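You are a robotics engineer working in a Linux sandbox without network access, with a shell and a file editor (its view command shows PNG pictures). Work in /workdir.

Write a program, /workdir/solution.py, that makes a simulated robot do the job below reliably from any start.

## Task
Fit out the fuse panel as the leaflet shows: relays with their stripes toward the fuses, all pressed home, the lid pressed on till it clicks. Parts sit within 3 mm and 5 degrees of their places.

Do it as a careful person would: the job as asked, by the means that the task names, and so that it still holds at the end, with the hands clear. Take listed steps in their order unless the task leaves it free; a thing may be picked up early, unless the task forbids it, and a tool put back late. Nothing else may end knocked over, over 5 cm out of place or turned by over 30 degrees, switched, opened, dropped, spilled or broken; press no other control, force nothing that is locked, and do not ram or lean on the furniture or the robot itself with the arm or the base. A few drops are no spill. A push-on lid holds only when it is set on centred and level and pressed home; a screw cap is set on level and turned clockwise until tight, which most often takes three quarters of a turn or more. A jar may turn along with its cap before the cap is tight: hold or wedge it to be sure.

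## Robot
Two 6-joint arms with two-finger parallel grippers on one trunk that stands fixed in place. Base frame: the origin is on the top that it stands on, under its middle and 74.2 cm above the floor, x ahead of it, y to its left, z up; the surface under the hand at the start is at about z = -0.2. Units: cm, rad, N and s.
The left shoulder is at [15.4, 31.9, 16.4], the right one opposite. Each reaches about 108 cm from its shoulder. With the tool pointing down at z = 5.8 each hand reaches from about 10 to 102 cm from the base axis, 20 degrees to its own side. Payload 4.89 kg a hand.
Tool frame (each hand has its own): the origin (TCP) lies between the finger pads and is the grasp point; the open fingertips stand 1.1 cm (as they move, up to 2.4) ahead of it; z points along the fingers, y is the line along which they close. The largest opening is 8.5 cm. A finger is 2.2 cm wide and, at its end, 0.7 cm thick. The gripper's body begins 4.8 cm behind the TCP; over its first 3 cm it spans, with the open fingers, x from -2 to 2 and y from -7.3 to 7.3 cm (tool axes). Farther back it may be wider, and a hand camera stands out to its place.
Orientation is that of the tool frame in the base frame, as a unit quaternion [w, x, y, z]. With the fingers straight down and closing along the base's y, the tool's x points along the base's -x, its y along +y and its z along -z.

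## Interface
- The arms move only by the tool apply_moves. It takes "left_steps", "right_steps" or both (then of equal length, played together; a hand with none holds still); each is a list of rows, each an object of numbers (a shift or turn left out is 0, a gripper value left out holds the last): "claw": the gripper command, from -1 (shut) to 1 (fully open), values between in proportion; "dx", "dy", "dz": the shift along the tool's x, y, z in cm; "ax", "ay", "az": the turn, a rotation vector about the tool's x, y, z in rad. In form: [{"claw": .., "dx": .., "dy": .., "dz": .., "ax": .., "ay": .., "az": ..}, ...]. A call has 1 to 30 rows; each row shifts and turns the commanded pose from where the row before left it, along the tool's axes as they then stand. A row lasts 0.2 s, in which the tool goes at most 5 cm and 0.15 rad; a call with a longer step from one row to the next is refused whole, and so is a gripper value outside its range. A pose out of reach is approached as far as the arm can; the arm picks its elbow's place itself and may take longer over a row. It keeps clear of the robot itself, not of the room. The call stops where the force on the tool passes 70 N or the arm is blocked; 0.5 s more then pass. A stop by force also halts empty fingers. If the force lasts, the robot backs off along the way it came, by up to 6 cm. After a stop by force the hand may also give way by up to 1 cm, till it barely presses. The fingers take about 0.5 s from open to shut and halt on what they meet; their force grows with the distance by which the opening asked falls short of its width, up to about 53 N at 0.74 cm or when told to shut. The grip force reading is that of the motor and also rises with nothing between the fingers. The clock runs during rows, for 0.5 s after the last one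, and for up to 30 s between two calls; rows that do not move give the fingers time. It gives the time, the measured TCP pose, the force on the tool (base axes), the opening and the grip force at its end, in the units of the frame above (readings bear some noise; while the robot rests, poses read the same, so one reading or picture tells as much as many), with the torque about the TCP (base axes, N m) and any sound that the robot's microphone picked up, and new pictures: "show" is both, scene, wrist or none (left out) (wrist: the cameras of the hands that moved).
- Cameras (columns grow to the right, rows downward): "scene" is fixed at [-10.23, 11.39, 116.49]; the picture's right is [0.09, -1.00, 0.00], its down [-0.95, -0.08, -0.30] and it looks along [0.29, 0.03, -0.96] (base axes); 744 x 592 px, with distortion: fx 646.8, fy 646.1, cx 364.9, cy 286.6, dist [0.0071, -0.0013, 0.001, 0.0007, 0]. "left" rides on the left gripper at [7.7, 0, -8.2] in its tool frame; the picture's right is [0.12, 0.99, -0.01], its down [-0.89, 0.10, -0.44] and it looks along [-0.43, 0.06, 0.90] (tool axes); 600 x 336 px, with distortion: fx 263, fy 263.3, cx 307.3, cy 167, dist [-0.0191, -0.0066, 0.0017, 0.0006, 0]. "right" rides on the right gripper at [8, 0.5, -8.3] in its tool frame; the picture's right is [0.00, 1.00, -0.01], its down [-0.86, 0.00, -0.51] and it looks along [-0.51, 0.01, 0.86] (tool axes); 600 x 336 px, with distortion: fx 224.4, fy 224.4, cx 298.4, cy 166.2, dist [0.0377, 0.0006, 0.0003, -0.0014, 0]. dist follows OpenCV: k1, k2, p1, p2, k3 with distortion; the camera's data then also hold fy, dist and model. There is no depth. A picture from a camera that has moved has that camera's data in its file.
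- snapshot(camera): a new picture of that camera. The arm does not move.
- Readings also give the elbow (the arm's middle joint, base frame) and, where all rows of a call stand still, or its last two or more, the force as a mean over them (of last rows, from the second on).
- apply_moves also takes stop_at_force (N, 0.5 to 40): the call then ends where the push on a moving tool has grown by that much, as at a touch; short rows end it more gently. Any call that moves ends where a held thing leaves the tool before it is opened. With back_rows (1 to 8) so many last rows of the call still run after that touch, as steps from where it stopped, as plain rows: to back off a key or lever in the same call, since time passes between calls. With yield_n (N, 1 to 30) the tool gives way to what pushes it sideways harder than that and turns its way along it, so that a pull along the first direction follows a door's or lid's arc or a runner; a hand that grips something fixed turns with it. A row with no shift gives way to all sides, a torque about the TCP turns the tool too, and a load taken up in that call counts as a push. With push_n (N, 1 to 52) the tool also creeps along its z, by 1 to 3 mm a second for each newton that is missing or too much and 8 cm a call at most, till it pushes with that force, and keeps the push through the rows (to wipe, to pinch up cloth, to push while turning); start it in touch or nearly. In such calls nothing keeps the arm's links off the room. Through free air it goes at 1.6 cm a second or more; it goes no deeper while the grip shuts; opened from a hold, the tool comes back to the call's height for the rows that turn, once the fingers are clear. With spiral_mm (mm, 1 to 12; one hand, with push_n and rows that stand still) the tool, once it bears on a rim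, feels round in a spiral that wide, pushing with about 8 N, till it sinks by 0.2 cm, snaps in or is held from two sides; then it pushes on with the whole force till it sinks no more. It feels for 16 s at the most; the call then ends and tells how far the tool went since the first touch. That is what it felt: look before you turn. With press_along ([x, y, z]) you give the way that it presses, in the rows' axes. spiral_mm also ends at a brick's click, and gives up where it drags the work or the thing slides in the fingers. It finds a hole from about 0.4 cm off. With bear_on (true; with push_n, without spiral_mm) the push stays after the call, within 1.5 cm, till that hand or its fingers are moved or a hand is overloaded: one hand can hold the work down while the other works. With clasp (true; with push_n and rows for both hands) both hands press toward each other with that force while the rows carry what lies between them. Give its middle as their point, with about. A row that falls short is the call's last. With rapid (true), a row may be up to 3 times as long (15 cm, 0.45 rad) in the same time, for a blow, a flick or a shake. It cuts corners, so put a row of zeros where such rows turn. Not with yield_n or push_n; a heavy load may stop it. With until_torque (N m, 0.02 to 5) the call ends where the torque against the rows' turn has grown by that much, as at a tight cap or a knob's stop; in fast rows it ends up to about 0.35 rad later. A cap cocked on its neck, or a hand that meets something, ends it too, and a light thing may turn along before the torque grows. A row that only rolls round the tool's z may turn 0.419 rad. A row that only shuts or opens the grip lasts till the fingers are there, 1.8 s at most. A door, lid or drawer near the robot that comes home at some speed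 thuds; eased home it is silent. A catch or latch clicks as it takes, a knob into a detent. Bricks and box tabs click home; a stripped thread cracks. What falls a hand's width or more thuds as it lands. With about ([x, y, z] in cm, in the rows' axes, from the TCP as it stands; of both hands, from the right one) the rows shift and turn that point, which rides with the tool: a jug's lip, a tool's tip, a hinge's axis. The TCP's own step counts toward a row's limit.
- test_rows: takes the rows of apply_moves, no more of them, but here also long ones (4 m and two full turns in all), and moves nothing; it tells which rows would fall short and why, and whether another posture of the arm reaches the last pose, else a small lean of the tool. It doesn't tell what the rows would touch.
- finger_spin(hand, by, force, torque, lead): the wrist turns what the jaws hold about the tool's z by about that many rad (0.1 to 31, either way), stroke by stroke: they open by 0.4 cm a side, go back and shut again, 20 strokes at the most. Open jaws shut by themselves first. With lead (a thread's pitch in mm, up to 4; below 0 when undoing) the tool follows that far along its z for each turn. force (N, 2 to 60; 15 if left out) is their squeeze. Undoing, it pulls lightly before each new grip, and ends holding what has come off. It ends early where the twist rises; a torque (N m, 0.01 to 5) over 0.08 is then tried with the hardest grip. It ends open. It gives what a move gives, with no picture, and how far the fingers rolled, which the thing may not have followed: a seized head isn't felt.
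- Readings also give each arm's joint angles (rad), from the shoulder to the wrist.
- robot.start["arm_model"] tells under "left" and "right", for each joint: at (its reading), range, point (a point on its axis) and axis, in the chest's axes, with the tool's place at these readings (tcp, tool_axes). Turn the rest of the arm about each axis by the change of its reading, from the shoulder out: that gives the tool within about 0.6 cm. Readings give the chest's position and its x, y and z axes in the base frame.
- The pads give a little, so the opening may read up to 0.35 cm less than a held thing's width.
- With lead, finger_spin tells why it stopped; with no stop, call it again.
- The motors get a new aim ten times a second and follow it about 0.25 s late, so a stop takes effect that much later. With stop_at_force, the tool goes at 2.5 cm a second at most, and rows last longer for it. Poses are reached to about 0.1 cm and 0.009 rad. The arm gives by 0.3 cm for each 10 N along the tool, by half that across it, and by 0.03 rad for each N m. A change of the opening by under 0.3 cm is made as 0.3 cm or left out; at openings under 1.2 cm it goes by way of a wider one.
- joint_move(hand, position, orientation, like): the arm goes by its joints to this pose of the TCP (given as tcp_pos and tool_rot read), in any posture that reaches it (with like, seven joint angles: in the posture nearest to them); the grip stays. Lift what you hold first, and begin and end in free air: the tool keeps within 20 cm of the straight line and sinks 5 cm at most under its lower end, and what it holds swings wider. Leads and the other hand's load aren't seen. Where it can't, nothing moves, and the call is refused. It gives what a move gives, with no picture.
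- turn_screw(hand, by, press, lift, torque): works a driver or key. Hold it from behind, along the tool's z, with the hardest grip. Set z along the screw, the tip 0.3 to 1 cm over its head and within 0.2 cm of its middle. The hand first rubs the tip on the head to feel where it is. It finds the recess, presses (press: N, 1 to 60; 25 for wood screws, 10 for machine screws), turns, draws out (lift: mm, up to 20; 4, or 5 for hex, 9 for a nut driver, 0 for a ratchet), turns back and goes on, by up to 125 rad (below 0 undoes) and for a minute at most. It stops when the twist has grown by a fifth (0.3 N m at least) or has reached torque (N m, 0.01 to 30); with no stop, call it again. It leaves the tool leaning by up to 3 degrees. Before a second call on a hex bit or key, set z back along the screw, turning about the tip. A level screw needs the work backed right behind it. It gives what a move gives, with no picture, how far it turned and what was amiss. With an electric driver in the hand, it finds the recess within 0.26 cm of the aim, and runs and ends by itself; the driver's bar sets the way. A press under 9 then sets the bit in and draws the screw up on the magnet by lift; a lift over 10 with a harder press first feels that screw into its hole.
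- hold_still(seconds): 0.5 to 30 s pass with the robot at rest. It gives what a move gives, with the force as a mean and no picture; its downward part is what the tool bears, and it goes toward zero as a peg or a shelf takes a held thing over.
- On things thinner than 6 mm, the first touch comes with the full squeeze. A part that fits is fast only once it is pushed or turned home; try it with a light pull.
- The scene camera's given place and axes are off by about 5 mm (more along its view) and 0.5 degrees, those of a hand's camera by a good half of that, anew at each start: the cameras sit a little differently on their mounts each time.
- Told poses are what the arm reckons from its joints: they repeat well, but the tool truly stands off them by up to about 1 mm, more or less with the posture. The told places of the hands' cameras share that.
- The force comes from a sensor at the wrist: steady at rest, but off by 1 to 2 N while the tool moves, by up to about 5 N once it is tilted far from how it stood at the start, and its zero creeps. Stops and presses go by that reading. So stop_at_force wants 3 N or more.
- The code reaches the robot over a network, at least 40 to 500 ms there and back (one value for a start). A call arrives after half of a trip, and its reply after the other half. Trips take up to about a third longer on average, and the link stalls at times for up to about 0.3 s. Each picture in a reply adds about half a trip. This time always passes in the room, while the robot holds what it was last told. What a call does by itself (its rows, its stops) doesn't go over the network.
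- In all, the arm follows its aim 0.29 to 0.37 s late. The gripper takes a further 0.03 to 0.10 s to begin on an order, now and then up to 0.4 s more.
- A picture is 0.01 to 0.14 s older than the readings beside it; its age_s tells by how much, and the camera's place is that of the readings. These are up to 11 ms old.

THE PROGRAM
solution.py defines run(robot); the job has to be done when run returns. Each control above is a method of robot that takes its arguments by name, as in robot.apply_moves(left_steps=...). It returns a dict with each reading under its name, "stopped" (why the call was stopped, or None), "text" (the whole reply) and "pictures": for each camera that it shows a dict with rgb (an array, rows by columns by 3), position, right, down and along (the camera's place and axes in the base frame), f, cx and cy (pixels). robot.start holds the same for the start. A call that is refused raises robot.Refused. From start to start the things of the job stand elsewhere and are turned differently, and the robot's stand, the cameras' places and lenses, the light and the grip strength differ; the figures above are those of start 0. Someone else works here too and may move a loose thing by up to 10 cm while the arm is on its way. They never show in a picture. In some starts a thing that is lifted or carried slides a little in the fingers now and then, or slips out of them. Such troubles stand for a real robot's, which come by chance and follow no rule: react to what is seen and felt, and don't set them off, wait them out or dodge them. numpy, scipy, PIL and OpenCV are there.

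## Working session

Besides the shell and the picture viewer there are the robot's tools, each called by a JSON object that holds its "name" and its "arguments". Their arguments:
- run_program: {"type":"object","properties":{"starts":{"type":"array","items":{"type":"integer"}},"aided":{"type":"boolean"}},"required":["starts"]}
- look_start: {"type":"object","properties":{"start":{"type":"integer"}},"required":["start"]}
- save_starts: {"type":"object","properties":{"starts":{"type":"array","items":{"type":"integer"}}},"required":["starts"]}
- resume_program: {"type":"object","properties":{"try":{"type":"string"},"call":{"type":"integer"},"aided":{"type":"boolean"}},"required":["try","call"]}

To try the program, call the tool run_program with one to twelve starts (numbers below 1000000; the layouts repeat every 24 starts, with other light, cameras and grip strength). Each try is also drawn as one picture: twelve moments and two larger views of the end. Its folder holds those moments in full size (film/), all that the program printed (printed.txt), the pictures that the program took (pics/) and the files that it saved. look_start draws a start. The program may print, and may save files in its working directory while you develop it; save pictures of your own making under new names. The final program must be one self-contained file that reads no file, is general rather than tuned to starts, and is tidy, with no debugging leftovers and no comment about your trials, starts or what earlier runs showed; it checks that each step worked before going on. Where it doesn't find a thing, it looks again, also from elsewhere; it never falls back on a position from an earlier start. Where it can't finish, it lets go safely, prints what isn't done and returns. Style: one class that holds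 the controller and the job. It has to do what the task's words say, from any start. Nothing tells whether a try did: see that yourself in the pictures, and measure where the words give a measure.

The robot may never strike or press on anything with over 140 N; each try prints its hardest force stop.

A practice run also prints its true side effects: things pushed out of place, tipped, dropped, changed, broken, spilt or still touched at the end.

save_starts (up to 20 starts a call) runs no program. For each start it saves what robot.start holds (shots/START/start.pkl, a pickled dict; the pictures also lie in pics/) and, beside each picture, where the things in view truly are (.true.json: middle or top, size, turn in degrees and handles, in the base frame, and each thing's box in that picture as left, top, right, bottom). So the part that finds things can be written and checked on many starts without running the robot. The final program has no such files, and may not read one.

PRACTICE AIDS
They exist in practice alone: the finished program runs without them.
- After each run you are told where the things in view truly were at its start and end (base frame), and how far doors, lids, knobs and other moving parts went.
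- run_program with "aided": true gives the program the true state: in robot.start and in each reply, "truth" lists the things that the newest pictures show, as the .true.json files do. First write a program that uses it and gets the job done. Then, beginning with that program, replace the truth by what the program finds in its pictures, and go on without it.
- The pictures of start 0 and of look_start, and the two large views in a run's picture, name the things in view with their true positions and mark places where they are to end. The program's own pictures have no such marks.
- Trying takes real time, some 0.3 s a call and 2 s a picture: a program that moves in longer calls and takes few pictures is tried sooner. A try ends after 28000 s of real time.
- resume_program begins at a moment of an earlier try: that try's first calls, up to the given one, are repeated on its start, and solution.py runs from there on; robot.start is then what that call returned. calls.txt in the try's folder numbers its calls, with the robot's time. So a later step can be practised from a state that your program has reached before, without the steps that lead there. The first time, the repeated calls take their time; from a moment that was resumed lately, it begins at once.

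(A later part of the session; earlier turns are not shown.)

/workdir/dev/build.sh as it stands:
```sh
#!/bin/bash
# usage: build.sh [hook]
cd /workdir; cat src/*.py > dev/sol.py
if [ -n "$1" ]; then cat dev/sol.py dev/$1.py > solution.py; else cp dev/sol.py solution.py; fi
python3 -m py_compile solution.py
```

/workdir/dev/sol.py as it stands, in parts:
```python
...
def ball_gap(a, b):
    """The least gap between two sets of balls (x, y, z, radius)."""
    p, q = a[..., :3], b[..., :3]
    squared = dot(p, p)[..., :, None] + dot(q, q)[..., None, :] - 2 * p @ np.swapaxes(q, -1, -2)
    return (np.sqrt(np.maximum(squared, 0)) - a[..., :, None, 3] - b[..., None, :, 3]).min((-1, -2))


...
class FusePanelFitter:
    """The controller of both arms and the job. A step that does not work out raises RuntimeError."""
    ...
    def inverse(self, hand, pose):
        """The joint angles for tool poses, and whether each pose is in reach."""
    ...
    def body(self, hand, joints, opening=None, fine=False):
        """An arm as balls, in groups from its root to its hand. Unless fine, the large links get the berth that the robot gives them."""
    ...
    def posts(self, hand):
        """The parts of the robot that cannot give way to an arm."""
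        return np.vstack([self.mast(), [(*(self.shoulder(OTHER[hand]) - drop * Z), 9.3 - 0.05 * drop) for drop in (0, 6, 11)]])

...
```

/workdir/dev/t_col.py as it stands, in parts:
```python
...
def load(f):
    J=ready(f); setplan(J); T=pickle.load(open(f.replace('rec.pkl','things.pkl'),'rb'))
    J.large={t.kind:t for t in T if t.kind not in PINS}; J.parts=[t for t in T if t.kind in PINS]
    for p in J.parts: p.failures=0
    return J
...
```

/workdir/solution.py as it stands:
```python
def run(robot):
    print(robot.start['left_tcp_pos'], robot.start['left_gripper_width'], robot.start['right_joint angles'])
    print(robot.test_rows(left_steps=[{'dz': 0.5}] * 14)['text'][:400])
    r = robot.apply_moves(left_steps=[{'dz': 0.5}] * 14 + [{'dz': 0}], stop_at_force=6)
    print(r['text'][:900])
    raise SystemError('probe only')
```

```bash
cd /workdir && dev/build.sh log; cat > dev/t_m3.py <<'EOF'
import sys; sys.path.insert(0,'/workdir/dev')
from r2 import *
import re
np.set_printoptions(precision=1,suppress=True,linewidth=200)
A=[];B=[];C=[];D=[]
for f in sorted(glob.glob('/workdir/runs/017_*/probe.pkl')):
    st,out=pickle.load(open(f,'rb'))
    class R: start=st
    J=FusePanelFitter(R)
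    for o in out:
        m=re.search(r'\(row (\d+): ([^;]*)',o['text']); i=int(m.group(1)) if m else -1
        q=J.inverse(o['h'],o['poses'][i])[0]; a=J.body(o['h'],q,o['w']); P=J.posts(o['h'])
        G=np.array([[ball_gap(getattr(a,k),P[s]) for s in (slice(0,-3),slice(-3,None))] for k in ('root','forearm','knuckle','wrist','hand')])
        if m and 'body' in m.group(2): print(o['h'],o['k'],G[:,0],G[:,1].min().round(1),o['poses'][i][:3,3],o['poses'][i][:3,2])
        elif m and G[:,1].min()<2: A.append(G[:,1].min())
        elif not m and G[:,1].min()<2: B.append(G[:,1].min())
        if not m and G[1,0]<3: C.append(G[1,0])
print('refused at',np.sort(A)); print('passed',np.sort(B)); print('forearm-mast passed',np.sort(C))
EOF
python3 dev/t_m3.py
```

```text
right 1 [17.3 32.9 20.9 19.6 27.4] 52.0 [ 18.  -40.2  16.1] [ 0.2 -0.7 -0.7]
right 1 [20.2 26.8 14.9 11.4  9. ] 42.5 [ -2.  -21.1  14.2] [-0.7 -0.4 -0.6]
right 1 [10.4  9.4 39.8 38.6 31.4] 52.6 [ 19.3 -34.   20.9] [-0.6  0.1 -0.8]
right 1 [14.7 13.7 32.3 31.1 25.1] 51.9 [ 18.  -26.2  21.6] [-0.4  0.2 -0.9]
right 1 [16.3 34.1 22.  22.  17.2] 46.5 [ 13.9 -21.5  14.3] [ 0.   0.2 -1. ]
right 1 [20.9  9.8 44.6 47.6 49.4] 49.0 [ 21.6 -55.4   9.5] [ 0.1  0.3 -1. ]
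right 2 [ 3.6 -2.4 39.6 38.8 47.9] 34.0 [ 22.9 -58.9  19.6] [-0.  -0.3 -0.9]
right 1 [16.5 23.2 23.  22.1 17.9] 52.7 [ 12.3 -27.4   7.3] [-0.4 -0.2 -0.9]
right 1 [13.3  8.2 49.3 49.  46.7] 47.9 [ 13.3 -51.1  18.9] [-0.5  0.3 -0.8]
right 1 [20.1 29.6 52.7 45.6 33.4] 54.7 [ 20.3 -37.5  12.2] [-0.8  0.5 -0.3]
right 1 [10.9  8.3 49.1 47.8 44. ] 47.7 [ 23.8 -47.8  16.5] [-0.1  0.4 -0.9]
right 1 [16.4 18.8 26.  25.  19.1] 48.5 [ 19.7 -21.8   9.5] [-0.2  0.3 -0.9]
right 1 [18.1 26.4 19.4 19.3 20.7] 46.2 [ 11.4 -33.6  12.8] [-0.3 -0.7 -0.6]
right 1 [ 8.5  7.5 35.2 33.8 28.1] 53.4 [ 25.3 -28.5   6.6] [-0.2  0.4 -0.9]
right 1 [20.4 32.3 22.2 16.8 20. ] 56.5 [  5.7 -31.2  23.7] [ 0.  -0.4 -0.9]
right 1 [16.4 26.3 26.  25.2 17.2] 50.2 [  6.3 -27.9  26.8] [-0.7 -0.2 -0.7]
right 1 [27.1 31.4 59.1 55.5 42.9] 63.5 [ 19.8 -47.6   8.6] [-0.3  0.8 -0.5]
right 1 [27.1 29.7 30.2 32.8 29.3] 65.8 [ -6.2 -37.8  13.8] [ 0.3  0.1 -0.9]
right 1 [16.3 29.7 23.7 22.2 13.5] 47.9 [  7.8 -19.7  21.4] [-0.4  0.2 -0.9]
right 2 [-0.6 -1.6 39.8 38.  38.5] 38.9 [ 32.7 -37.   14.1] [ 0.3  0.5 -0.8]
right 1 [16.7 21.5 27.3 25.7 17.7] 47.4 [ 11.2 -27.7  20. ] [-0.7 -0.4 -0.6]
right 1 [17.1 33.7 21.9 21.  19. ] 53.2 [ 14.8 -31.7  14.9] [ 0.2 -0.3 -0.9]
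right 1 [ 2.7  1.7 43.7 41.8 41.9] 42.8 [ 21.8 -45.7  16.1] [-0.3  0.2 -0.9]
right 1 [24.8 34.  60.7 51.9 38.3] 59.0 [ 29.  -37.5  16.5] [-0.2  1.  -0.2]
right 1 [16.2 17.1 32.5 27.4 22. ] 51.7 [ 14.7 -25.9   7.2] [-0.8  0.1 -0.7]
right 1 [20.1 29.1 17.4 15.5 15. ] 48.8 [  2.2 -25.7  22.1] [-0.4 -0.4 -0.8]
right 1 [18.5 33.7 46.6 39.4 27.1] 53.3 [ 19.9 -30.5   7.3] [-0.8  0.5 -0.2]
right 2 [ 7.7  8.4 13.4  5.3 -1.8] 26.2 [ 3.5 -9.7  4. ] [-0.6 -0.4  0.6]
right 1 [16.7 33.6 21.5 21.5 13.6] 46.3 [ 15.  -21.6  11.3] [ 0.   0.1 -1. ]
right 1 [19.2  6.3 40.6 45.6 48.3] 40.2 [ 22.9 -51.3  23.3] [ 0.2  0.3 -0.9]
right 1 [27.1 21.6 57.7 58.4 46.2] 63.9 [ 14.  -51.5  16.6] [-0.4  0.7 -0.6]
right 1 [16.2 21.6 27.1 26.4 30.5] 52.0 [ 16.8 -37.7  17.6] [-0.4 -0.6 -0.7]
right 1 [20.4 21.3 14.  12.6 15.3] 37.2 [  6.5 -30.7  19.8] [-0.4 -0.9 -0.2]
right 1 [14.6  7.  46.5 47.2 45.2] 46.9 [ 32.6 -44.4  15.5] [ 0.4  0.6 -0.7]
right 1 [27.1 31.4 32.7 25.5 20.7] 59.2 [  1.8 -36.   26.1] [ 0.5 -0.1 -0.9]
right 1 [16.2 15.2 29.2 25.1 11.8] 42.3 [ 12.1 -13.1  18.9] [-0.5  0.7 -0.5]
right 1 [26.7 28.4 24.9 14.8 17.9] 53.6 [ 12.4 -31.8  20.2] [ 0.7 -0.3 -0.7]
right 1 [14.5 13.5 30.9 29.6 26.5] 52.1 [ 17.  -28.2  23.3] [-0.4  0.2 -0.9]
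right 1 [18.4 32.2 20.2 19.9 18.2] 52.0 [  7.5 -32.1  24.3] [-0.3 -0.6 -0.8]
right 1 [16.5 27.2 25.2 21.  17.3] 52.1 [  8.6 -27.2   8.2] [-0.9 -0.3  0.3]
right 1 [15.3  4.6 44.1 46.5 45. ] 43.3 [ 16.1 -51.1  18.2] [-0.2  0.3 -0.9]
right 1 [11.2 10.5 28.1 26.6 29.8] 50.1 [ 23.7 -30.6  15.7] [ 0.   0.1 -1. ]
right 1 [18.3 32.5 20.9 18.9 21.1] 53.6 [ 10.5 -30.6  15.6] [-0.  -0.4 -0.9]
right 1 [16.7 29.  22.1 21.9 21.6] 52.8 [ 14.8 -36.1  13.5] [-0.2 -0.6 -0.8]
right 1 [16.5 18.7 26.  24.8 30.3] 51.9 [ 15.6 -36.7  19.6] [-0.2 -0.2 -0.9]
right 1 [23.1 17.2 56.5 57.6 46.9] 58.5 [ 22.4 -48.9  20.4] [-0.1  0.7 -0.7]
right 1 [ 9.8  7.5 48.7 47.4 43.8] 47.1 [ 15.9 -48.2  18.3] [-0.5  0.3 -0.8]
right 1 [14.2 13.2 31.7 30.5 35.6] 52.0 [ 16.2 -43.1  20.7] [-0.5 -0.4 -0.8]
right 1 [20.4  8.3 42.4 46.  47.4] 45.2 [ 16.1 -53.7   9.3] [-0.1  0.3 -1. ]
right 1 [23.5 27.  58.7 51.7 45.5] 57.7 [ 11.3 -49.9  22.2] [-1.   0.3 -0.1]
right 1 [ 8.7  7.7 33.6 32.1 28.1] 51.7 [ 20.5 -28.7  21.8] [-0.3  0.3 -0.9]
right 1 [15.  14.  31.7 29.1 18.1] 51.6 [ 10.9 -20.8  22.9] [-0.6  0.4 -0.7]
right 1 [16.2 18.9 29.9 28.4 19.7] 48.1 [ 13.1 -22.1  18.9] [-0.6  0.2 -0.8]
right 1 [16.7 19.9 25.7 24.6 26.4] 51.8 [ 18.6 -31.   15.4] [-0.1 -0.  -1. ]
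right 1 [ 8.6  7.1 44.8 43.  41.8] 46.9 [ 19.6 -50.3   9.5] [-0.3  0.1 -0.9]
right 1 [17.  33.8 21.8 21.4 25.7] 53.2 [ 15.3 -35.4  17.7] [ 0.1 -0.5 -0.9]
right 1 [10.3  9.3 27.9 26.4 24.2] 49.5 [ 25.2 -27.4  11. ] [ 0.1  0.3 -1. ]
right 1 [26.3 21.3 14.9  9.6 20.4] 50.5 [-10.8 -39.9  31.3] [-0.3 -0.9 -0.4]
right 1 [23.3 13.4 52.  55.5 46.5] 54.4 [ 18.6 -48.5  25.5] [-0.   0.7 -0.7]
right 1 [24.1 26.2 53.1 51.  42.5] 58.3 [ 14.4 -49.4   9.3] [-0.8  0.3 -0.5]
right 1 [ 9.   8.3 27.3 25.6 32.9] 46.5 [ 27.3 -33.2  11.5] [ 0.2  0.1 -1. ]
right 1 [22.6 27.2 17.5 12.4 14.7] 51.2 [ -8.3 -28.8  26.2] [-0.5 -0.5 -0.7]
right 1 [ 3.9  2.9 38.2 36.4 33.4] 48.5 [ 23.6 -38.5   7. ] [-0.2  0.2 -0.9]
right 1 [-0.6 -1.6 38.4 36.4 42.1] 39.3 [ 17.1 -49.5   9.3] [-0.4 -0.1 -0.9]
right 1 [18.  32.9 21.4 19.5 17.8] 51.1 [ 14.1 -24.4  13.5] [ 0.2 -0.  -1. ]
right 1 [16.5 18.6 37.1 28.6 17.4] 51.7 [ 14.4 -22.   12.7] [-0.9  0.3 -0.4]
right 1 [14.   4.2 44.7 46.7 47.1] 43.0 [ 20.3 -50.   22.1] [-0.1  0.4 -0.9]
right 1 [20.6 14.5 54.9 55.7 44.1] 55.6 [ 26.5 -43.7  24.3] [ 0.1  0.8 -0.6]
right 1 [16.4 15.5 32.1 30.  24. ] 51.7 [ 16.  -27.8  11.5] [-0.6  0.  -0.8]
right 1 [22.8 23.7 13.4  8.7 12.2] 43.3 [  1.2 -26.8  17.4] [-0.2 -0.6 -0.8]
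right 1 [27.1 27.2 26.7 17.1 22.9] 61.7 [ -0.6 -37.1  26. ] [ 0.3 -0.4 -0.8]
right 2 [ 4.5 -2.7 38.8 39.  49.3] 34.0 [ 23.2 -52.2  27.3] [ 0.  -0.1 -1. ]
right 1 [20.5 33.6 23.6 18.5 19.1] 57.4 [ -4.4 -29.9  27.4] [-0.3 -0.2 -0.9]
right 1 [26.7 48.8 52.2 44.3 33.8] 60.8 [ 30.5 -31.4   7.7] [0.1 1.  0. ]
right 1 [22.2 16.2 56.4 54.8 43.1] 57.5 [ 10.2 -47.2  27. ] [-0.6  0.7 -0.4]
right 1 [18.  17.  47.2 38.7 24.9] 54.7 [ 22.2 -25.3  16.3] [-0.5  0.8 -0.3]
right 1 [ 3.7  2.7 46.1 44.7 35.7] 44.8 [ 22.9 -34.2  26.9] [-0.2  0.7 -0.7]
right 1 [16.2 29.4 23.3 22.9 18.5] 50.7 [ 11.5 -23.4  15.5] [-0.3  0.1 -1. ]
left 1 [22.5 28.7 19.5 13.  16. ] 52.9 [ 1.1 28.4 22.3] [-0.1  0.4 -0.9]
left 1 [16.1 17.5 33.6 31.8 29.8] 51.9 [14.3 34.7 20. ] [-0.8  0.4 -0.5]
left 1 [ 0.9 -0.1 35.  33.2 32.5] 44.7 [28.5 34.8 12.5] [ 0.  -0.3 -1. ]
left 1 [16.2 30.8 23.5 22.7 17.9] 52.1 [ 4.4 23.4 27.1] [-0.4 -0.1 -0.9]
left 1 [12.8 11.8 34.7 33.5 27.5] 52.1 [17.4 27.6 23.6] [-0.5 -0.2 -0.8]
left 1 [ 9.6  3.5 44.1 43.5 46.3] 42.3 [27.2 49.  12.2] [ 0.1 -0.3 -0.9]
left 1 [17.2 26.1 20.5 19.6 16.4] 50.2 [12.4 26.8  5.3] [-0.3  0.3 -0.9]
left 1 [20.7 13.9 48.  48.6 42. ] 55.1 [17.3 48.7  6.9] [-0.2 -0.5 -0.8]
left 1 [16.2 19.2 27.9 27.  21.2] 51.8 [16.1 25.3 12. ] [-0.5 -0.  -0.9]
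left 1 [11.6 11.2 26.7 25.3 22.4] 49.7 [24.6 22.7 12.5] [ 0.1 -0.5 -0.9]
left 1 [21.  20.  50.1 48.7 42.5] 58.8 [14.8 50.5  8.3] [-0.7 -0.2 -0.7]
left 1 [ 9.2  8.2 32.9 31.4 29.7] 51.7 [18.5 32.  22.6] [-0.3 -0.2 -0.9]
left 1 [19.1 31.5 20.3 16.7 21.5] 51.9 [13.3 32.2 16.7] [ 0.1  0.5 -0.9]
left 1 [18.8 43.5 56.  44.7 35.5] 53.5 [23.5 36.8 21.1] [-0.8 -0.4  0.5]
left 1 [ 8.7  7.7 36.1 34.9 25.4] 52.5 [18.4 24.4 24.1] [-0.4 -0.5 -0.7]
left 1 [17.3 33.9 21.9 18.7 15. ] 49.1 [ 5.4 19.9 19.6] [-0.3 -0.2 -1. ]
left 1 [16.3 16.5 31.6 30.7 24.1] 51.7 [17.6 25.8 16. ] [-0.5 -0.1 -0.8]
left 1 [27.1 30.5 28.6 18.6 22.3] 62.3 [-10.1  34.3  24.5] [-0.1  0.3 -0.9]
left 1 [27.  27.4 23.7 14.3 19.2] 55.4 [-12.2  31.9  18.1] [-0.3  0.4 -0.9]
left 1 [16.1 24.  25.1 24.3 16.5] 51.6 [10.1 22.3 13.9] [-0.5 -0.1 -0.8]
left 1 [-0.1 -1.1 39.5 37.9 36.3] 44.1 [23.7 35.4 22.9] [-0.2 -0.4 -0.9]
left 1 [27.1 32.7 31.3 21.2 23.7] 62.7 [-8.8 38.  25.5] [-0.1  0.3 -0.9]
left 1 [16.2 18.1 27.5 26.5 25.5] 52.1 [16.5 34.   5.8] [-0.6  0.5 -0.7]
left 2 [-0.8 -1.8 32.8 30.9 41.6] 39.7 [31.3 41.9 22. ] [ 0.3  0.1 -1. ]
left 1 [13.4 13.  27.6 26.5 18.8] 48.9 [13.  18.8 24.3] [-0.3 -0.6 -0.8]
left 1 [27.1 25.6 52.6 53.4 44. ] 65.0 [11.9 52.   5.1] [-0.4 -0.6 -0.7]
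left 1 [ 6.8 -0.4 42.  41.8 45.7] 37.4 [14.1 51.  18.3] [-0.4 -0.1 -0.9]
left 1 [27.1 28.  29.1 25.1 29.1] 65.8 [-3.6 41.7 25.8] [ 0.4  0.3 -0.9]
left 1 [27.1 25.  26.1 23.7 29.3] 65.8 [-7.8 47.4 28.3] [ 0.3  0.6 -0.7]
left 1 [ 5.8  1.1 43.3 42.7 45.3] 38.8 [24.2 46.7 21.1] [-0.  -0.3 -1. ]
left 1 [ 6.4  5.4 42.8 41.5 29.2] 52.3 [20.3 28.6 25.1] [-0.5 -0.6 -0.7]
left 1 [19.3 34.8 49.2 41.8 28.7] 54.0 [20.4 32.5  8.1] [-0.8 -0.6 -0.2]
left 1 [14.4 13.4 35.2 33.9 24.9] 51.9 [13.7 26.8 25.9] [-0.7 -0.2 -0.7]
left 1 [27.  57.4 65.  52.4 45.7] 61.1 [28.8 45.4 25. ] [-0.  -0.6  0.8]
left 1 [23.  22.8 11.9  8.1 12.5] 42.3 [-1.  29.  22.1] [-0.3  0.7 -0.6]
left 1 [17.  34.1 22.1 19.9 17.3] 51.4 [ 4.6 21.4 21.3] [-0.4 -0.1 -0.9]
left 1 [16.2 16.6 38.6 28.8 17.7] 51.7 [ 6.9 22.2 38.2] [-1.  -0.2  0.2]
left 1 [ 7.6  6.6 31.5 29.9 30.6] 48.7 [22.6 28.3 22.2] [-0.1 -0.3 -0.9]
left 1 [27.1 31.9 32.7 31.  23.3] 61.6 [ 0.9 36.7 22.4] [ 0.5 -0.1 -0.8]
left 1 [23.4 26.7 18.6 10.4 17.8] 49.1 [11.4 31.1 19.2] [ 0.4  0.5 -0.8]
left 1 [26.5 18.2 46.4 48.3 46. ] 60.6 [29.4 52.1  3.9] [ 0.4 -0.4 -0.8]
left 1 [ 3.   2.  44.9 43.2 40.7] 43.4 [24.4 41.  21.2] [-0.2 -0.4 -0.9]
left 1 [16.8 33.9 21.9 19.6 13.1] 45.1 [ 6.3 21.2 15.5] [-0.2 -0.1 -1. ]
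left 1 [ 8.5  7.5 29.9 28.2 30.8] 49.1 [21.9 37.4 12.9] [-0.1  0.1 -1. ]
left 1 [16.3 31.9 23.3 23.  23.9] 52.3 [10.5 33.  24. ] [-0.2  0.3 -0.9]
left 1 [13.1 12.1 38.8 33.5 20.4] 53.1 [20.  23.6 10. ] [-0.5 -0.6 -0.6]
left 1 [15.6  5.9 44.8 46.5 45.4] 45.4 [ 6.2 51.6 16.5] [-0.6 -0.3 -0.7]
left 1 [16.2 19.3 38.4 32.1 29.6] 51.7 [14.6 34.  17.2] [-0.9  0.3 -0.3]
left 1 [21.5 34.  25.7 18.6 12. ] 49.3 [-3.4 26.5 19.7] [-0.2  0.  -1. ]
left 1 [27.1 60.4 68.  57.5 46.1] 64.3 [12.5 52.6  8.1] [-0.5 -0.8  0.3]
left 1 [-0.  -1.  35.7 33.8 31.9] 43.7 [30.1 31.7 14.3] [ 0.1 -0.4 -0.9]
left 1 [ 6.1  4.4 46.1 44.5 42.6] 44.2 [19.8 48.9 17.4] [-0.3 -0.2 -0.9]
left 1 [16.2 26.3 24.4 23.7 24.9] 51.8 [12.1 32.6 24.4] [-0.2  0.2 -0.9]
left 1 [21.8 20.8 55.3 48.2 35.4] 57.6 [28.2 32.7 19.8] [-0.2 -0.9 -0.3]
left 2 [-1.8 -2.8 35.1 33.3 43.4] 40.8 [34.3 44.  23.3] [ 0.4  0.1 -0.9]
left 1 [16.2 17.9 30.2 28.4 24.6] 52.0 [14.5 34.  12.7] [-0.7  0.4 -0.6]
left 1 [16.1 21.9 27.6 27.1 32.9] 51.9 [13.9 44.  25.1] [-0.4  0.8 -0.5]
left 1 [17.  25.  24.4 22.7 15.2] 45.0 [ 8.3 24.4 19.3] [-0.7  0.2 -0.7]
left 1 [20.5 11.3 50.9 53.5 41.2] 52.3 [12.7 46.2 24.8] [-0.3 -0.7 -0.6]
left 1 [14.4 13.4 36.6 29.3 16.2] 49.1 [18.3 18.1 11.4] [-0.5 -0.7 -0.4]
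left 1 [14.6 13.6 30.8 29.6 25.6] 51.9 [18.1 32.8 12.6] [-0.4  0.  -0.9]
left 1 [14.4 13.4 40.6 35.4 24.1] 52.2 [20.8 23.3 16.1] [-0.6 -0.5 -0.6]
left 1 [-0.8 -1.8 40.5 38.7 38.2] 42.0 [21.7 41.8 17.9] [-0.3 -0.2 -0.9]
left 1 [ 5.   0.6 42.6 41.8 44.6] 38.0 [28.  47.  19.6] [ 0.2 -0.3 -1. ]
left 1 [19.4 30.4 19.2 15.7  9.2] 45.1 [ 6.4 21.2 13.1] [-0.2  0.1 -1. ]
left 1 [ 6.7  5.7 43.6 42.4 30.7] 52.5 [22.2 28.6 24.4] [-0.4 -0.6 -0.7]
left 1 [12.8 -0.4 35.9 39.2 46.7] 32.1 [14.2 56.2 13.8] [-0.2  0.1 -1. ]
left 1 [10.   9.  43.5 41.9 37.4] 52.1 [21.8 42.3  6.8] [-0.4 -0.3 -0.9]
left 1 [16.4 15.4 34.5 32.5 21.9] 51.7 [14.5 24.6 22.5] [-0.7 -0.2 -0.7]
left 1 [21.4 10.3 43.2 46.2 51. ] 49.8 [26.1 53.4  6.6] [ 0.3 -0.3 -0.9]
left 1 [13.1 12.1 29.1 27.8 25.7] 52.1 [21.4 32.   8.6] [-0.2 -0.  -1. ]
left 1 [16.1 23.8 24.4 23.7 23.6] 51.9 [15.  31.4  9.9] [-0.3  0.2 -0.9]
left 1 [16.2 22.6 29.6 22.2 12. ] 47.3 [10.1 18.7  5.8] [-0.9 -0.3 -0.3]
left 1 [18.6 31.4 19.9 17.1 10. ] 43.1 [ 6.5 22.1 11.5] [-0.2  0.1 -1. ]
right 1 [27.1 26.4 64.1 58.9 45.6] 63.9 [ 23.1 -45.4  27.7] [-0.1  1.  -0.2]
right 1 [17.1 34.1 22.1 21.6 20.4] 53.3 [  9.6 -28.6  17.7] [-0.1 -0.2 -1. ]
right 1 [17.1 16.1 42.6 40.8 32.1] 55.1 [ 26.8 -31.1   5.3] [-0.3  0.6 -0.7]
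right 1 [13.8  8.9 44.2 43.7 41.6] 48.7 [ 36.8 -38.5  11.4] [ 0.5  0.6 -0.5]
right 1 [25.4 25.3 19.4 10.  17.2] 50.1 [  8.7 -31.2  18.5] [ 0.4 -0.5 -0.8]
right 1 [27.1 25.5 60.2 60.4 48.1] 65.7 [ 17.3 -52.5  15.8] [-0.2  0.8 -0.6]
right 1 [27.1 32.3 30.6 20.7 17.2] 54.2 [  1.2 -29.   16. ] [ 0.3 -0.  -1. ]
right 1 [27.1 32.8 30.9 21.  19.7] 56.4 [ -8.2 -27.4  13.8] [-0.1  0.1 -1. ]
right 1 [27.1 30.6 31.6 22.4 25. ] 62.8 [  0.1 -36.   25.7] [ 0.4 -0.2 -0.9]
right 1 [10.2  9.2 38.3 34.5 21.9] 51.2 [ 16.2 -21.3  24.5] [-0.6  0.6 -0.5]
right 1 [ 6.4  5.4 34.6 33.1 37.2] 52.2 [ 16.2 -43.7   9.8] [-0.5 -0.2 -0.8]
right 1 [16.2 22.6 26.  21.6 10.9] 45.0 [  4.  -16.5  19.5] [-0.7  0.4 -0.6]
right 1 [16.3 16.4 34.2 30.7 20.8] 51.7 [  9.1 -25.6  29.3] [-0.8  0.1 -0.6]
right 1 [19.6 33.  22.  18.2 21.1] 56.4 [ -4.5 -39.6  29. ] [-0.4 -0.6 -0.7]
right 1 [ 8.1  7.1 30.  28.4 31.6] 49.9 [ 27.3 -35.8  11.5] [ 0.1  0.  -1. ]
right 1 [21.7 33.8 25.4 18.7 14.4] 53.9 [-10.4 -28.8  24.4] [-0.5 -0.1 -0.9]
right 1 [17.  34.2 46.3 36.5 26.2] 52.0 [ 19.4 -29.8  16.5] [-0.9  0.2  0.2]
right 2 [12.7 11.7 13.   6.8 -1.1] 17.8 [4.5 6.3 2.6] [-0.9  0.1 -0.4]
right 1 [18.6 30.8 18.9 17.5 19.4] 48.2 [ 15.  -34.6  17. ] [ 0.  -0.7 -0.7]
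right 1 [16.2 21.8 28.1 27.3 29.9] 51.8 [ 11.6 -37.2  25.8] [-0.5 -0.4 -0.7]
right 2 [-0.9 -1.9 33.1 31.2 37.9] 40.1 [ 27.5 -37.2  24. ] [ 0.1  0.1 -1. ]
right 2 [-0.9 -1.9 32.9 31.1 34. ] 40.6 [ 31.4 -31.   15. ] [ 0.3  0.4 -0.9]
right 1 [ 7.7  5.9 48.1 46.7 42.9] 45.7 [ 18.  -45.8  20.8] [-0.4  0.4 -0.8]
right 1 [11.3 10.3 36.4 35.2 31. ] 52.3 [ 17.8 -38.7  16.5] [-0.6 -0.1 -0.8]
right 1 [26.5 25.  19.6 12.2 20.6] 54.3 [-12.7 -37.5  27.7] [-0.4 -0.7 -0.6]
right 1 [14.   1.7 39.8 43.  49.3] 37.6 [ 23.  -50.6  18.5] [ 0.1  0.2 -1. ]
right 1 [ 9.7  8.7 33.3 31.8 27.8] 52.5 [ 22.7 -27.5  16.4] [-0.2  0.3 -0.9]
right 2 [-2.2 -3.2 37.9 35.9 42.4] 36.3 [ 28.9 -45.7  11.2] [ 0.2  0.1 -1. ]
right 1 [17.1 33.3 21.7 21.8 19.2] 52.5 [ 10.5 -27.   16.7] [-0.3 -0.2 -0.9]
right 1 [17.9 33.1 21.5 17.9 14.4] 49.3 [  9.5 -19.2  12.6] [-0.   0.2 -1. ]
right 1 [ 6.5  0.1 42.3 42.5 41.9] 37.8 [ 16.9 -45.8  23.5] [-0.3  0.3 -0.9]
right 1 [ 5.9  4.9 41.8 40.1 37.5] 49.7 [ 24.6 -41.    9.5] [-0.3  0.3 -0.9]
right 1 [22.7 30.  21.8 14.4 15.3] 52.3 [ -0.2 -26.   18.2] [-0.1 -0.2 -1. ]
right 1 [16.1 18.9 31.  30.2 23.5] 51.9 [ 13.7 -28.3  19.6] [-0.7 -0.2 -0.7]
right 1 [24.3 50.1 48.3 38.9 25.4] 58.5 [ 16.6 -29.8   2.7] [-0.5  0.9  0.1]
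right 1 [ 9.3  8.3 42.1 40.5 40.5] 52.7 [ 17.5 -47.3   8.5] [-0.6  0.  -0.8]
right 1 [12.9 11.9 45.7 44.6 36.9] 53.6 [ 17.5 -42.   18.1] [-0.8  0.  -0.6]
right 1 [12.9 11.9 32.9 31.7 30.9] 52.2 [ 15.5 -34.7  23.7] [-0.5 -0.1 -0.9]
right 1 [14.2  1.7 38.7 41.2 46.3] 37.5 [ 19.9 -59.4  11.3] [ 0.  -0.2 -1. ]
right 1 [-0.1 -1.1 31.6 29.7 36.9] 39.8 [ 24.9 -41.1  13.2] [ 0.  -0.1 -1. ]
right 1 [27.1 28.8 30.1 22.1 22.3] 59.2 [ -7.  -31.9  15.8] [ 0.1 -0.1 -1. ]
right 1 [24.5 28.6 21.8 14.1 18.3] 55.8 [-10.6 -32.1  24.9] [-0.4 -0.4 -0.8]
right 1 [25.1 26.6 20.1 11.3 17.4] 52.9 [  0.8 -31.8  21.7] [ 0.1 -0.5 -0.9]
right 1 [ 5.1  4.1 45.7 44.  41.9] 44.8 [ 17.  -46.4  17.5] [-0.5  0.2 -0.8]
right 2 [ 4.3  3.3 36.1 34.3 34.5] 49.8 [ 25.3 -37.6   7.7] [-0.2  0.2 -1. ]
right 1 [18.8 19.2 48.2 43.1 34.6] 53.6 [ 18.3 -38.8  13.7] [-0.8  0.2 -0.5]
right 1 [27.1 26.5 63.1 61.3 48.7] 65.8 [ 21.5 -50.1  24.6] [ 0.   0.9 -0.3]
right 1 [ 4.7  3.7 34.3 32.7 29.9] 47.6 [ 17.7 -33.3  24.9] [-0.3  0.2 -0.9]
right 1 [ 8.   7.  48.7 47.4 38.4] 47.7 [ 26.9 -37.6  21.4] [-0.1  0.7 -0.7]
right 1 [16.2 23.6 25.9 24.8 16.9] 51.7 [  7.  -21.3  24.8] [-0.5  0.3 -0.8]
right 1 [16.2 23.6 25.1 24.3 14.9] 49.2 [ 12.2 -19.7  14.8] [-0.4  0.3 -0.9]
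right 1 [17.7 29.8 22.  20.8 19. ] 51.4 [  6.3 -25.4  22.5] [-0.6 -0.3 -0.7]
right 1 [20.5 27.9 17.2 13.3 13.8] 46.2 [  3.4 -24.8   7.8] [-0.3 -0.3 -0.9]
right 1 [20.1 29.2 17.5 15.4 18.1] 49.2 [  2.6 -32.1  25.4] [-0.4 -0.6 -0.7]
right 1 [16.6 29.6 21.9 21.7 20.3] 52.8 [ 13.3 -26.2   9.5] [-0.2 -0.1 -1. ]
right 1 [18.3 32.3 20.7 18.7 16. ] 50.6 [  6.1 -25.7  12.9] [-0.2 -0.2 -1. ]
right 1 [20.6 31.3 21.9 15.8 16.8] 51.0 [  9.8 -26.2  12.2] [ 0.2 -0.2 -1. ]
right 1 [16.7 15.7 42.2 36.4 24.4] 55.0 [ 25.4 -23.1  10.2] [-0.2  0.9 -0.4]
right 1 [15.3 16.4 26.  24.8 24.1] 52.1 [ 22.5 -25.9  14. ] [ 0.   0.2 -1. ]
right 1 [16.7 25.8 34.1 27.  18.3] 51.8 [ 10.4 -24.5   7.6] [-0.9  0.3 -0.2]
right 1 [16.1 17.6 30.7 28.5 27. ] 51.9 [ 13.7 -34.9  12.1] [-0.7 -0.4 -0.5]
right 3 [27.1 64.7 66.8 56.7 43.3] 63.6 [ 14.8 -50.6   2.1] [-0.5  0.8  0.3]
right 1 [27.1 30.7 31.7 22.6 26. ] 64.1 [ -4.3 -37.8  24.4] [ 0.2 -0.3 -0.9]
right 1 [16.1 17.1 31.  21.4  9.4] 45.5 [  2.8 -14.8  26.7] [-0.9  0.5  0. ]
right 1 [25.7 23.3 17.7  9.5 18.9] 48.1 [ 11.3 -34.8  18.8] [ 0.5 -0.7 -0.5]
right 1 [23.9 28.6 20.8 13.1 20.2] 55.0 [  1.  -36.   26.4] [ 0.  -0.6 -0.8]
right 1 [ 5.2  4.2 36.7 35.3 27.1] 49.9 [ 21.9 -27.   20. ] [-0.3  0.5 -0.8]
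right 1 [16.5 15.5 46.9 38.3 24.5] 53.3 [ 19.9 -24.4  21.4] [-0.7  0.7 -0.3]
right 1 [16.6 16.9 27.5 26.4 23.6] 51.8 [ 17.8 -28.5  10. ] [-0.3  0.1 -1. ]
right 1 [21.6 31.7 22.4 16.5 16.4] 54.2 [ -3.7 -28.   24.6] [-0.3 -0.2 -0.9]
right 1 [27.1 29.5 27.6 18.3 24.8] 62.3 [  4.8 -39.2  28.3] [ 0.5 -0.5 -0.7]
right 1 [ 7.5  4.4 47.  46.1 42.1] 43.4 [ 15.1 -45.4  24.3] [-0.4  0.4 -0.8]
right 1 [17.9 28.4 20.1 17.4 12.5] 46.6 [  4.1 -21.7  14.1] [-0.6 -0.2 -0.7]
right 1 [19.2 12.3 52.6 53.8 46.4] 53.3 [ 11.3 -51.3  21.6] [-0.5  0.5 -0.7]
left 1 [17.5  7.5 47.  49.4 47.4] 47.4 [19.  52.5 19.1] [-0.1 -0.4 -0.9]
left 1 [27.1 51.5 60.9 55.7 44.9] 65.8 [25.3 48.5  7.4] [ 0.3 -0.9  0.1]
left 1 [ 7.4  6.4 34.  32.5 32.5] 50.7 [18.6 35.2 23.4] [-0.4 -0.1 -0.9]
left 1 [12.7 12.2 27.5 26.1 31.3] 51.4 [17.5 39.2 15. ] [-0.2  0.2 -0.9]
left 1 [25.  25.7 19.5 10.2 16.7] 49.8 [ 8.1 30.4 16.7] [ 0.4  0.5 -0.8]
left 1 [15.8  6.  43.8 45.4 48. ] 45.5 [21.9 52.8  9.8] [ 0.  -0.3 -1. ]
left 1 [ 4.3  3.3 46.3 44.8 38.9] 45.8 [18.4 41.8 23.7] [-0.5 -0.4 -0.8]
left 1 [27.1 19.2 49.4 52.1 45.5] 61.5 [ 7.  55.2  8.3] [-0.5 -0.5 -0.8]
left 1 [18.  32.4 20.4 18.7 14.7] 48.2 [ 6.4 22.8 18.6] [-0.4  0.2 -0.9]
left 1 [ 5.4  4.4 34.7 33.  35.7] 51.1 [20.1 42.7  7.9] [-0.4  0.1 -0.9]
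left 1 [22.8 11.9 46.5 49.8 49.5] 51.8 [26.  52.6 11.2] [ 0.3 -0.4 -0.8]
left 1 [22.8 15.8 48.2 49.1 44.1] 57.4 [26.1 47.6  6.2] [ 0.2 -0.6 -0.8]
left 1 [27.1 40.6 70.4 59.  45.6] 61.5 [22.8 47.  24.6] [-0.4 -0.9  0.1]
left 1 [15.  14.  30.  28.7 29.4] 52.0 [17.2 39.6 16.4] [-0.4  0.3 -0.9]
left 1 [ 7.4  5.7 45.5 44.  39.9] 45.6 [30.2 39.5 13.9] [ 0.1 -0.6 -0.8]
left 1 [16.3 24.7 25.4 24.8 20. ] 52.2 [13.3 23.3 16.3] [-0.5 -0.  -0.9]
left 1 [11.1 10.1 48.7 43.  31.2] 52.0 [29.4 26.3 23.7] [ 0.1 -1.  -0.2]
left 1 [25.6 23.4 60.9 55.  42.2] 61.6 [27.5 40.  25.5] [-0.1 -1.  -0.3]
left 1 [17.3 33.5 21.8 17.6 12.8] 48.5 [ 5.5 18.1 14.4] [-0.2 -0.3 -0.9]
left 1 [16.1 21.2 28.  27.3 25.2] 51.9 [14.9 30.7 18.2] [-0.5  0.2 -0.9]
left 1 [ 6.3  5.3 34.2 32.7 34.8] 51.6 [20.4 40.6 10.2] [-0.4  0.1 -0.9]
left 1 [17.3 33.7 21.7 17.2 13.2] 51.8 [-10.6  23.   28.3] [-1.  -0.  -0.3]
left 1 [13.3 10.4 50.9 49.9 44.2] 49.9 [25.  46.9 17.5] [-0.1 -0.5 -0.9]
left 1 [ 6.5  5.5 34.3 32.7 32.9] 51.6 [22.7 37.2 10.9] [-0.3 -0.  -1. ]
left 1 [ 1.3 -0.5 42.3 40.7 39.7] 38.5 [13.1 48.2 21.8] [-0.5 -0.1 -0.9]
left 1 [16.5 16.4 29.3 28.1 25.7] 51.8 [14.1 35.2 24.3] [-0.4  0.2 -0.9]
left 1 [15.9 14.9 47.9 44.9 33.1] 54.2 [23.2 36.4 13.6] [-0.6 -0.4 -0.7]
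left 1 [13.3  2.3 42.2 44.7 44.2] 40.2 [ 7.9 50.7 24.6] [-0.5 -0.2 -0.8]
left 1 [17.9 33.1 21.1 16.6 10. ] 44.2 [-2.5 20.3 20.3] [-0.6 -0.1 -0.8]
left 1 [21.7 28.7 18.7 13.1 17.6] 51.4 [ 5.4 30.6 22.3] [-0.   0.5 -0.9]
left 1 [18.1  5.7 41.1 45.7 45.9] 40.8 [20.9 49.7 24.4] [ 0.1 -0.3 -0.9]
left 1 [17.9 26.1 19.3 17.6 15.5] 47.6 [ 5.5 28.   7.6] [-0.5  0.4 -0.7]
left 1 [ 9.8  8.8 28.9 27.3 28.9] 49.3 [24.9 27.2 14.5] [ 0.  -0.3 -0.9]
left 1 [10.9  9.9 36.5 35.1 25.3] 52.7 [23.1 26.9  9. ] [-0.4 -0.4 -0.8]
left 1 [23.4 28.7 21.  13.  15.7] 53.0 [ 1.2 27.2 19.2] [-0.   0.3 -1. ]
left 1 [25.1 29.7 24.5 15.3 16.2] 53.7 [-6.5 25.7 14.8] [-0.2  0.1 -1. ]
left 1 [17.8 33.7 21.7 21.2 16. ] 52.7 [ 6.8 30.  24. ] [-0.2  0.3 -0.9]
left 1 [23.5 33.9 27.3 18.9 16.7] 54.7 [-5.  26.6 23.6] [-0.1  0.  -1. ]
left 1 [14.  13.  33.5 32.2 29.3] 51.9 [19.1 32.4 19.9] [-0.4 -0.  -0.9]
left 1 [ 9.5  4.7 46.7 46.3 42.6] 43.6 [28.6 40.8 20.3] [ 0.2 -0.6 -0.8]
left 1 [19.  32.5 21.9 18.  12.4] 45.5 [ 8.8 24.2 10.9] [ 0.1  0.  -1. ]
left 1 [11.9 10.9 47.1 45.8 34.4] 54.8 [29.1 33.4 14.1] [-0.2 -0.7 -0.7]
left 1 [14.4 13.4 31.  29.8 22.8] 51.8 [20.9 27.2  6.1] [-0.4 -0.2 -0.9]
left 1 [25.4 27.9 22.4 13.  15. ] 51.0 [-1.1 30.9 19.6] [ 0.   0.4 -0.9]
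left 1 [17.9 33.9 22.1 20.3 17.2] 51.2 [ 5.6 25.5 23.1] [-0.2  0.1 -1. ]
left 1 [16.7 34.4 23.  22.9 21.9] 52.9 [-0.  31.6 27. ] [-0.6  0.3 -0.8]
left 1 [16.1 21.9 24.9 24.2 18.2] 50.7 [19.1 23.7  9.4] [-0.2 -0.1 -1. ]
left 1 [17.5 32.6 20.9 19.7 21.7] 52.9 [15.7 30.   9.4] [ 0.1  0.3 -0.9]
left 1 [27.1 35.4 58.3 54.3 41.2] 63.7 [16.6 48.   5.3] [-0.4 -0.8 -0.5]
left 1 [20.6 32.4 22.2 17.2 15.9] 54.6 [-1.8 32.5 25.9] [-0.3  0.4 -0.9]
left 1 [16.6 18.9 25.5 24.4 23.5] 51.7 [22.7 25.6  9.7] [-0.  -0.2 -1. ]
left 1 [ 7.2  6.2 29.3 27.6 32.1] 46.5 [21.2 44.2 14. ] [-0.1  0.3 -0.9]
left 1 [23.2 15.8 55.4 57.3 46.2] 57.6 [17.9 48.6 22.6] [-0.2 -0.7 -0.6]
left 1 [21.4 26.6 16.3 11.2 16.5] 45.3 [10.1 29.4 13. ] [ 0.1  0.6 -0.8]
left 1 [16.3 19.2 28.9 27.9 22.2] 51.7 [16.1 26.8 18.5] [-0.4 -0.1 -0.9]
left 1 [16.2 21.4 25.4 21.7  9.4] 41.0 [ 9.7 12.  16.2] [-0.5 -0.7 -0.6]
left 1 [18.8 32.  20.2 18.8 18.2] 53.8 [ 2.7 27.9 24.1] [-0.4  0.3 -0.9]
left 1 [27.1 43.6 51.1 44.1 35.1] 61.7 [35.2 32.2 10.6] [ 0.4 -0.9  0.1]
left 2 [-2.  -3.  34.5 32.6 37.7] 40.1 [33.9 39.  21.4] [ 0.3 -0.1 -0.9]
left 1 [ 5.5  4.5 35.3 33.6 32.8] 49.8 [24.2 36.8 16.5] [-0.2 -0.1 -1. ]
left 1 [12.3 11.3 29.1 27.7 23.1] 52.2 [27.4 22.4 10.7] [ 0.  -0.5 -0.9]
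left 1 [16.5 28.4 21.6 21.5 18.3] 51.7 [19.4 25.5  7.3] [ 0.   0.1 -1. ]
left 1 [27.1 28.  27.4 17.3 21.6] 59.9 [-5.8 34.1 23.4] [ 0.1  0.3 -0.9]
left 1 [15.7 14.7 29.7 28.6 21.1] 51.9 [21.1 20.9 15.6] [-0.2 -0.4 -0.9]
left 1 [27.1 35.  55.9 54.8 43.6] 65.8 [11.8 51.   3.1] [-0.4 -0.7 -0.6]
left 1 [ 4.3  3.3 31.  29.3 25. ] 45.4 [26.6 26.  12.6] [ 0.1 -0.5 -0.9]
left 1 [27.1 30.8 31.4 21.7 22.5] 59.7 [-4.5 31.6 19.8] [ 0.2  0.1 -1. ]
left 1 [21.9 13.4 51.2 53.4 44.3] 54.9 [32.3 42.5 22.2] [ 0.5 -0.8 -0.4]
left 1 [16.8 27.9 22.7 22.3 15.1] 48.5 [11.8 23.  13.7] [-0.4  0.1 -0.9]
left 1 [ 8.6  0.5 40.9 40.6 45.3] 38.6 [30.2 49.2 10.2] [ 0.3 -0.2 -0.9]
left 1 [27.1 35.8 55.6 52.9 41.2] 63.7 [24.1 45.2  2.3] [-0.  -0.8 -0.6]
left 1 [16.4 15.4 31.8 30.6 26.1] 51.8 [17.4 31.2 20. ] [-0.5  0.  -0.9]
left 1 [24.  30.5 24.4 15.3 11. ] 47.4 [-1.8 21.5 14.7] [-0.  -0.1 -1. ]
left 1 [16.4  7.1 44.1 45.3 46.5] 47.1 [18.1 56.2  8.8] [-0.1 -0.1 -1. ]
left 1 [17.  20.3 23.1 22.1 22.4] 48.5 [12.4 35.5 11.7] [-0.5  0.7 -0.5]
refused at [-0.6]
passed [-0.9  1.2]
forearm-mast passed [-3.5 -3.4 -3.4 -3.4 -3.2 -3.2 -3.2 -3.  -2.9 -2.8 -2.8 -2.8 -2.8 -2.7 -2.6 -2.6 -2.6 -2.4 -2.3 -2.2 -2.1 -2.1 -2.  -2.  -2.  -1.9 -1.9 -1.9 -1.8 -1.6 -1.6 -1.6 -1.6 -1.6 -1.6 -1.5 -1.5  1.   2.1]
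```

```bash
cd /workdir && awk '/fit_seat \(2, 4\)/{f=1} /check_seats/{if(f)exit} f' runs/023_start71/log.txt | cut -c1-150 | grep -v '\*call' | head -24; cat src/70_pass.py
```

```text
1209 1130 fit_seat (2, 4) call 593 pic 141
1216 1136  note_parts pics[141, 142] [14.43 27.77  0.06] 8 -> [fuse[14.4 27.8  0.1] q0.85 h132]
1216 1136  plan_grasp fuse[14.4 27.8  0.1] q0.85 h132 -> right c3.1 o4.5
1216 1136  pick_up fuse[14.4 27.8  0.1] q0.85 h132 right c3.1 o4.5 call 597 pic 143
1236 1149  hand_over right call 605 pic 144
1236 1150   plan_meeting right -> c3.3 [46.  2. 13.]
1252 1165   plan_meeting right -> c2.6 [45. -6. 14.]
1261 1174   measure_grip right pics[144, 145] [-0.    0.01 -0.04] [-0.06 -0.    0.  ]
1261 1174    !! plan_meeting the hands find no place to meet call 619 pic 146
1261 1174 set_down right call 619 pic 146
1277 1187 fit_seat (2, 4) call 626 pic 146
1288 1196  note_parts pics[146, 147] [44.16 -6.35  0.09] 8 -> [fuse[44.1 -6.4  0.1] q0.86 h129]
1288 1196  plan_grasp fuse[44.1 -6.4  0.1] q0.86 h129 -> right c2.2 o4.5
1288 1196  pick_up fuse[44.1 -6.4  0.1] q0.86 h129 right c2.2 o4.5 call 630 pic 148
1301 1208  hand_over right call 637 pic 149
1301 1208   plan_meeting right -> c3.3 [45. -3. 17.]
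1308 1216   measure_grip right pics[149, 150] [ 0. -0.  0.] [ 0. -0. -0.]
1308 1217   plan_meeting right -> c-8.2 [45. -3. 17.]
1317 1226   measure_grip left pics[151, 152] [-0. -0.  0.] [ 0.  0. -0.]
1317 1226  plug_in left (2, 4) call 648 pic 153
1322 1231   measure_grip left pics[153] [-0. -0.  0.] [-0. -0. -0.]
1340 1247   feel_in left [24.38 -2.02  5.4 ] 1.19 -> True

    # ------------------------------------------------------------------ from hand to hand

    def head_hold(self, part):
        """The pose of the taking tool in a held part's frame. Its fingers pass between the giver's only on a fuse."""
        size = self.size(part)
        free = self.pad_contact(part, inv(part.grip), part.width)[1]
        depth = min(1.5 * self.scale, np.inf if part.kind == "fuse" and part.width > 2 * size[1] else free - 0.15)
        return shift((depth - self.tip(size[1])) * Z)

    def passable(self, part):
        hold = inv(part.grip)
        return abs(hold[2, 1]) < 0.5 and hold[2, 2] < 0.35 and self.pad_contact(part, hold, part.width)[1] > (0.9 if part.kind == "relay" else 0.6)

    def plan_meeting(self, giver):
        """Where a held part is to change hands, and the taking tool's pose in its frame."""
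        part, taker = self.held[giver], OTHER[giver]
        openings = {giver: part.width + 1.6, taker: self.size(part)[1] + 1.4}
        count = 5000
        places = self.random.uniform((20, -32, self.table + 11), (48, 32, self.table + 24), (count, 3))
        toward = INWARD[giver] * Y + self.random.normal(size=(count, 3)) * (0.7, 0, 0.25)
        poses = frame(places, toward, self.random.normal(size=(count, 3))) @ inv(frame(0 * Z, part.grip[2, :3] - Z, (0.5, 0.6, 0.1)))
        poses[0] = self.aim[giver] @ part.grip
        below = poses[:, :3, 3] * (1, 1, 0) + self.table * Z
        risk = 2 * ramp(box_distance(below, self.fixtures()), 8, 0) + 0.1 * poses[:, 2, 3]
        risk[0] = -9 if norm(poses[0, :3, 3] - self.aim[taker][:3, 3]) < 2 * STANDOFF else np.inf
        best = Item(cost=np.inf)
        for hold in self.head_hold(part) @ spin(Z, (0, np.pi)):
            holds = {giver: inv(part.grip), taker: hold}
            balls = {hand: self.hand_balls(openings[hand], fine=True) for hand in HANDS}
            if any(ball_gap(carry_balls(holds[hand], balls[hand][balls[hand][:, 2] < -1.5]),
                            carry_balls(holds[OTHER[hand]], balls[OTHER[hand]])) < 0.1 for hand in HANDS):
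                continue
            joints, costs = {}, risk.copy()
            for hand in HANDS:
                joints[hand], reached = self.inverse(hand, (poses @ holds[hand])[:, None] @ shift(np.outer((0, -STANDOFF - 1), Z)))
                tilt = 1 + (poses @ holds[hand])[:, 2, 2]
                costs += np.where(reached.all(1), 0.3 * self.effort(self.joints(hand), joints[hand][:, 0]) + 3 * tilt ** 2, np.inf)
            for batch in np.array_split(np.argsort(costs), count // 50):
                batch = batch[costs[batch] < best.cost]
                if not len(batch):
                    break
                arms = {hand: self.body(hand, joints[hand][batch], openings[hand]) for hand in HANDS}
                clear = ball_gap(arms[giver].all[:, 0], arms[taker].all[:, 1]) > 2.7
                for hand in HANDS:
                    links = arms[hand].all[:, 0, :-arms[hand].hand.shape[-2]]
                    clear &= self.clearance(hand, joints[hand][batch], openings[hand]).min(1) > np.where(batch, 0.5, -0.5)
                    clear &= ball_gap(links, arms[OTHER[hand]].all[:, 0]) > 2.7
                if clear.any():
                    best = Item(cost=costs[batch[clear][0]], pose=poses[batch[clear][0]], hold=hold, opening=openings[taker])
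        if best.cost == np.inf:
            raise RuntimeError("the hands find no place to meet")
        return best

    def meet(self, giver):
        """Bring the free hand in front of the head of the part that the other holds; tells where it is to grip."""
        for _ in range(3):
            meeting = self.plan_meeting(giver)
            offering, taking = meeting.pose @ inv(self.held[giver].grip), meeting.pose @ meeting.hold
            self.travel(giver, offering)
            self.travel(OTHER[giver], taking @ shift(-(STANDOFF + 1) * Z), meeting.opening)
            if np.allclose(self.aim[giver], offering, atol=0.3):
                return self.tool(giver) @ self.held[giver].grip @ meeting.hold
        raise RuntimeError("the arms keep getting in each other's way")

    def measure_grip(self, hand, views):
        """How a part sits in the fingers. It takes clear signs in the pictures to overrule what was thought."""
        part, tool = self.held[hand], self.tool(hand)
        size, pose = self.size(part), tool @ part.grip
        for view in views:
            self.appraise(view, [])
        shape, printed = self.box_score(views, size, part.colour.tone), self.print_score(views, part.kind, part.colour, pose)
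        to_head = shift(-size * Z / 2)
        expected = self.by_stripe(printed, pose) @ inv(to_head)

        def score(poses):
            moved = norm((poses - expected)[:, :3, 3] @ tool[:3, :3] * (1, 2, 1), axis=1)
            turned = norm((poses - expected)[:, :3, :3], axis=(1, 2))
            return shape(poses) + 0.5 * printed(poses @ to_head) - 0.22 * np.hypot(moved, 1.2 * turned)
        slid = self.fit_box(score, expected, (0.35, 0.2), tool[:3, 1])[0]
        options = np.array([expected, slid, self.fit_box(score, slid, (0.1, 0.1))[0]])
        return inv(tool) @ options[np.argmax(score(options) - (0, 0.04, 0.12))] @ to_head

    def hand_over(self, giver):
        """Let the other hand take a part by its head."""
        part, taker = self.held[giver], OTHER[giver]
        self.meet(giver)
        part.grip = self.measure_grip(giver, [self.look(hand) for hand in HANDS])
        if not self.passable(part):
            raise RuntimeError(f"the {part.kind} has slid too far in the fingers")
        goal = self.meet(giver)
        if self.creep(taker, goal) > (0.6 if part.kind == "fuse" else 0.35):
            raise RuntimeError("the taking fingers met something")
        self.close_on(taker, part, self.tool(giver) @ part.grip)
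        del self.way_out[taker]
        self.release(giver, 1.6)
        self.line(giver, self.aim[giver] @ shift(-STANDOFF * Z), 1.5)
        self.held[taker].grip = self.measure_grip(taker, [self.look(hand) for hand in HANDS])
        return taker
```

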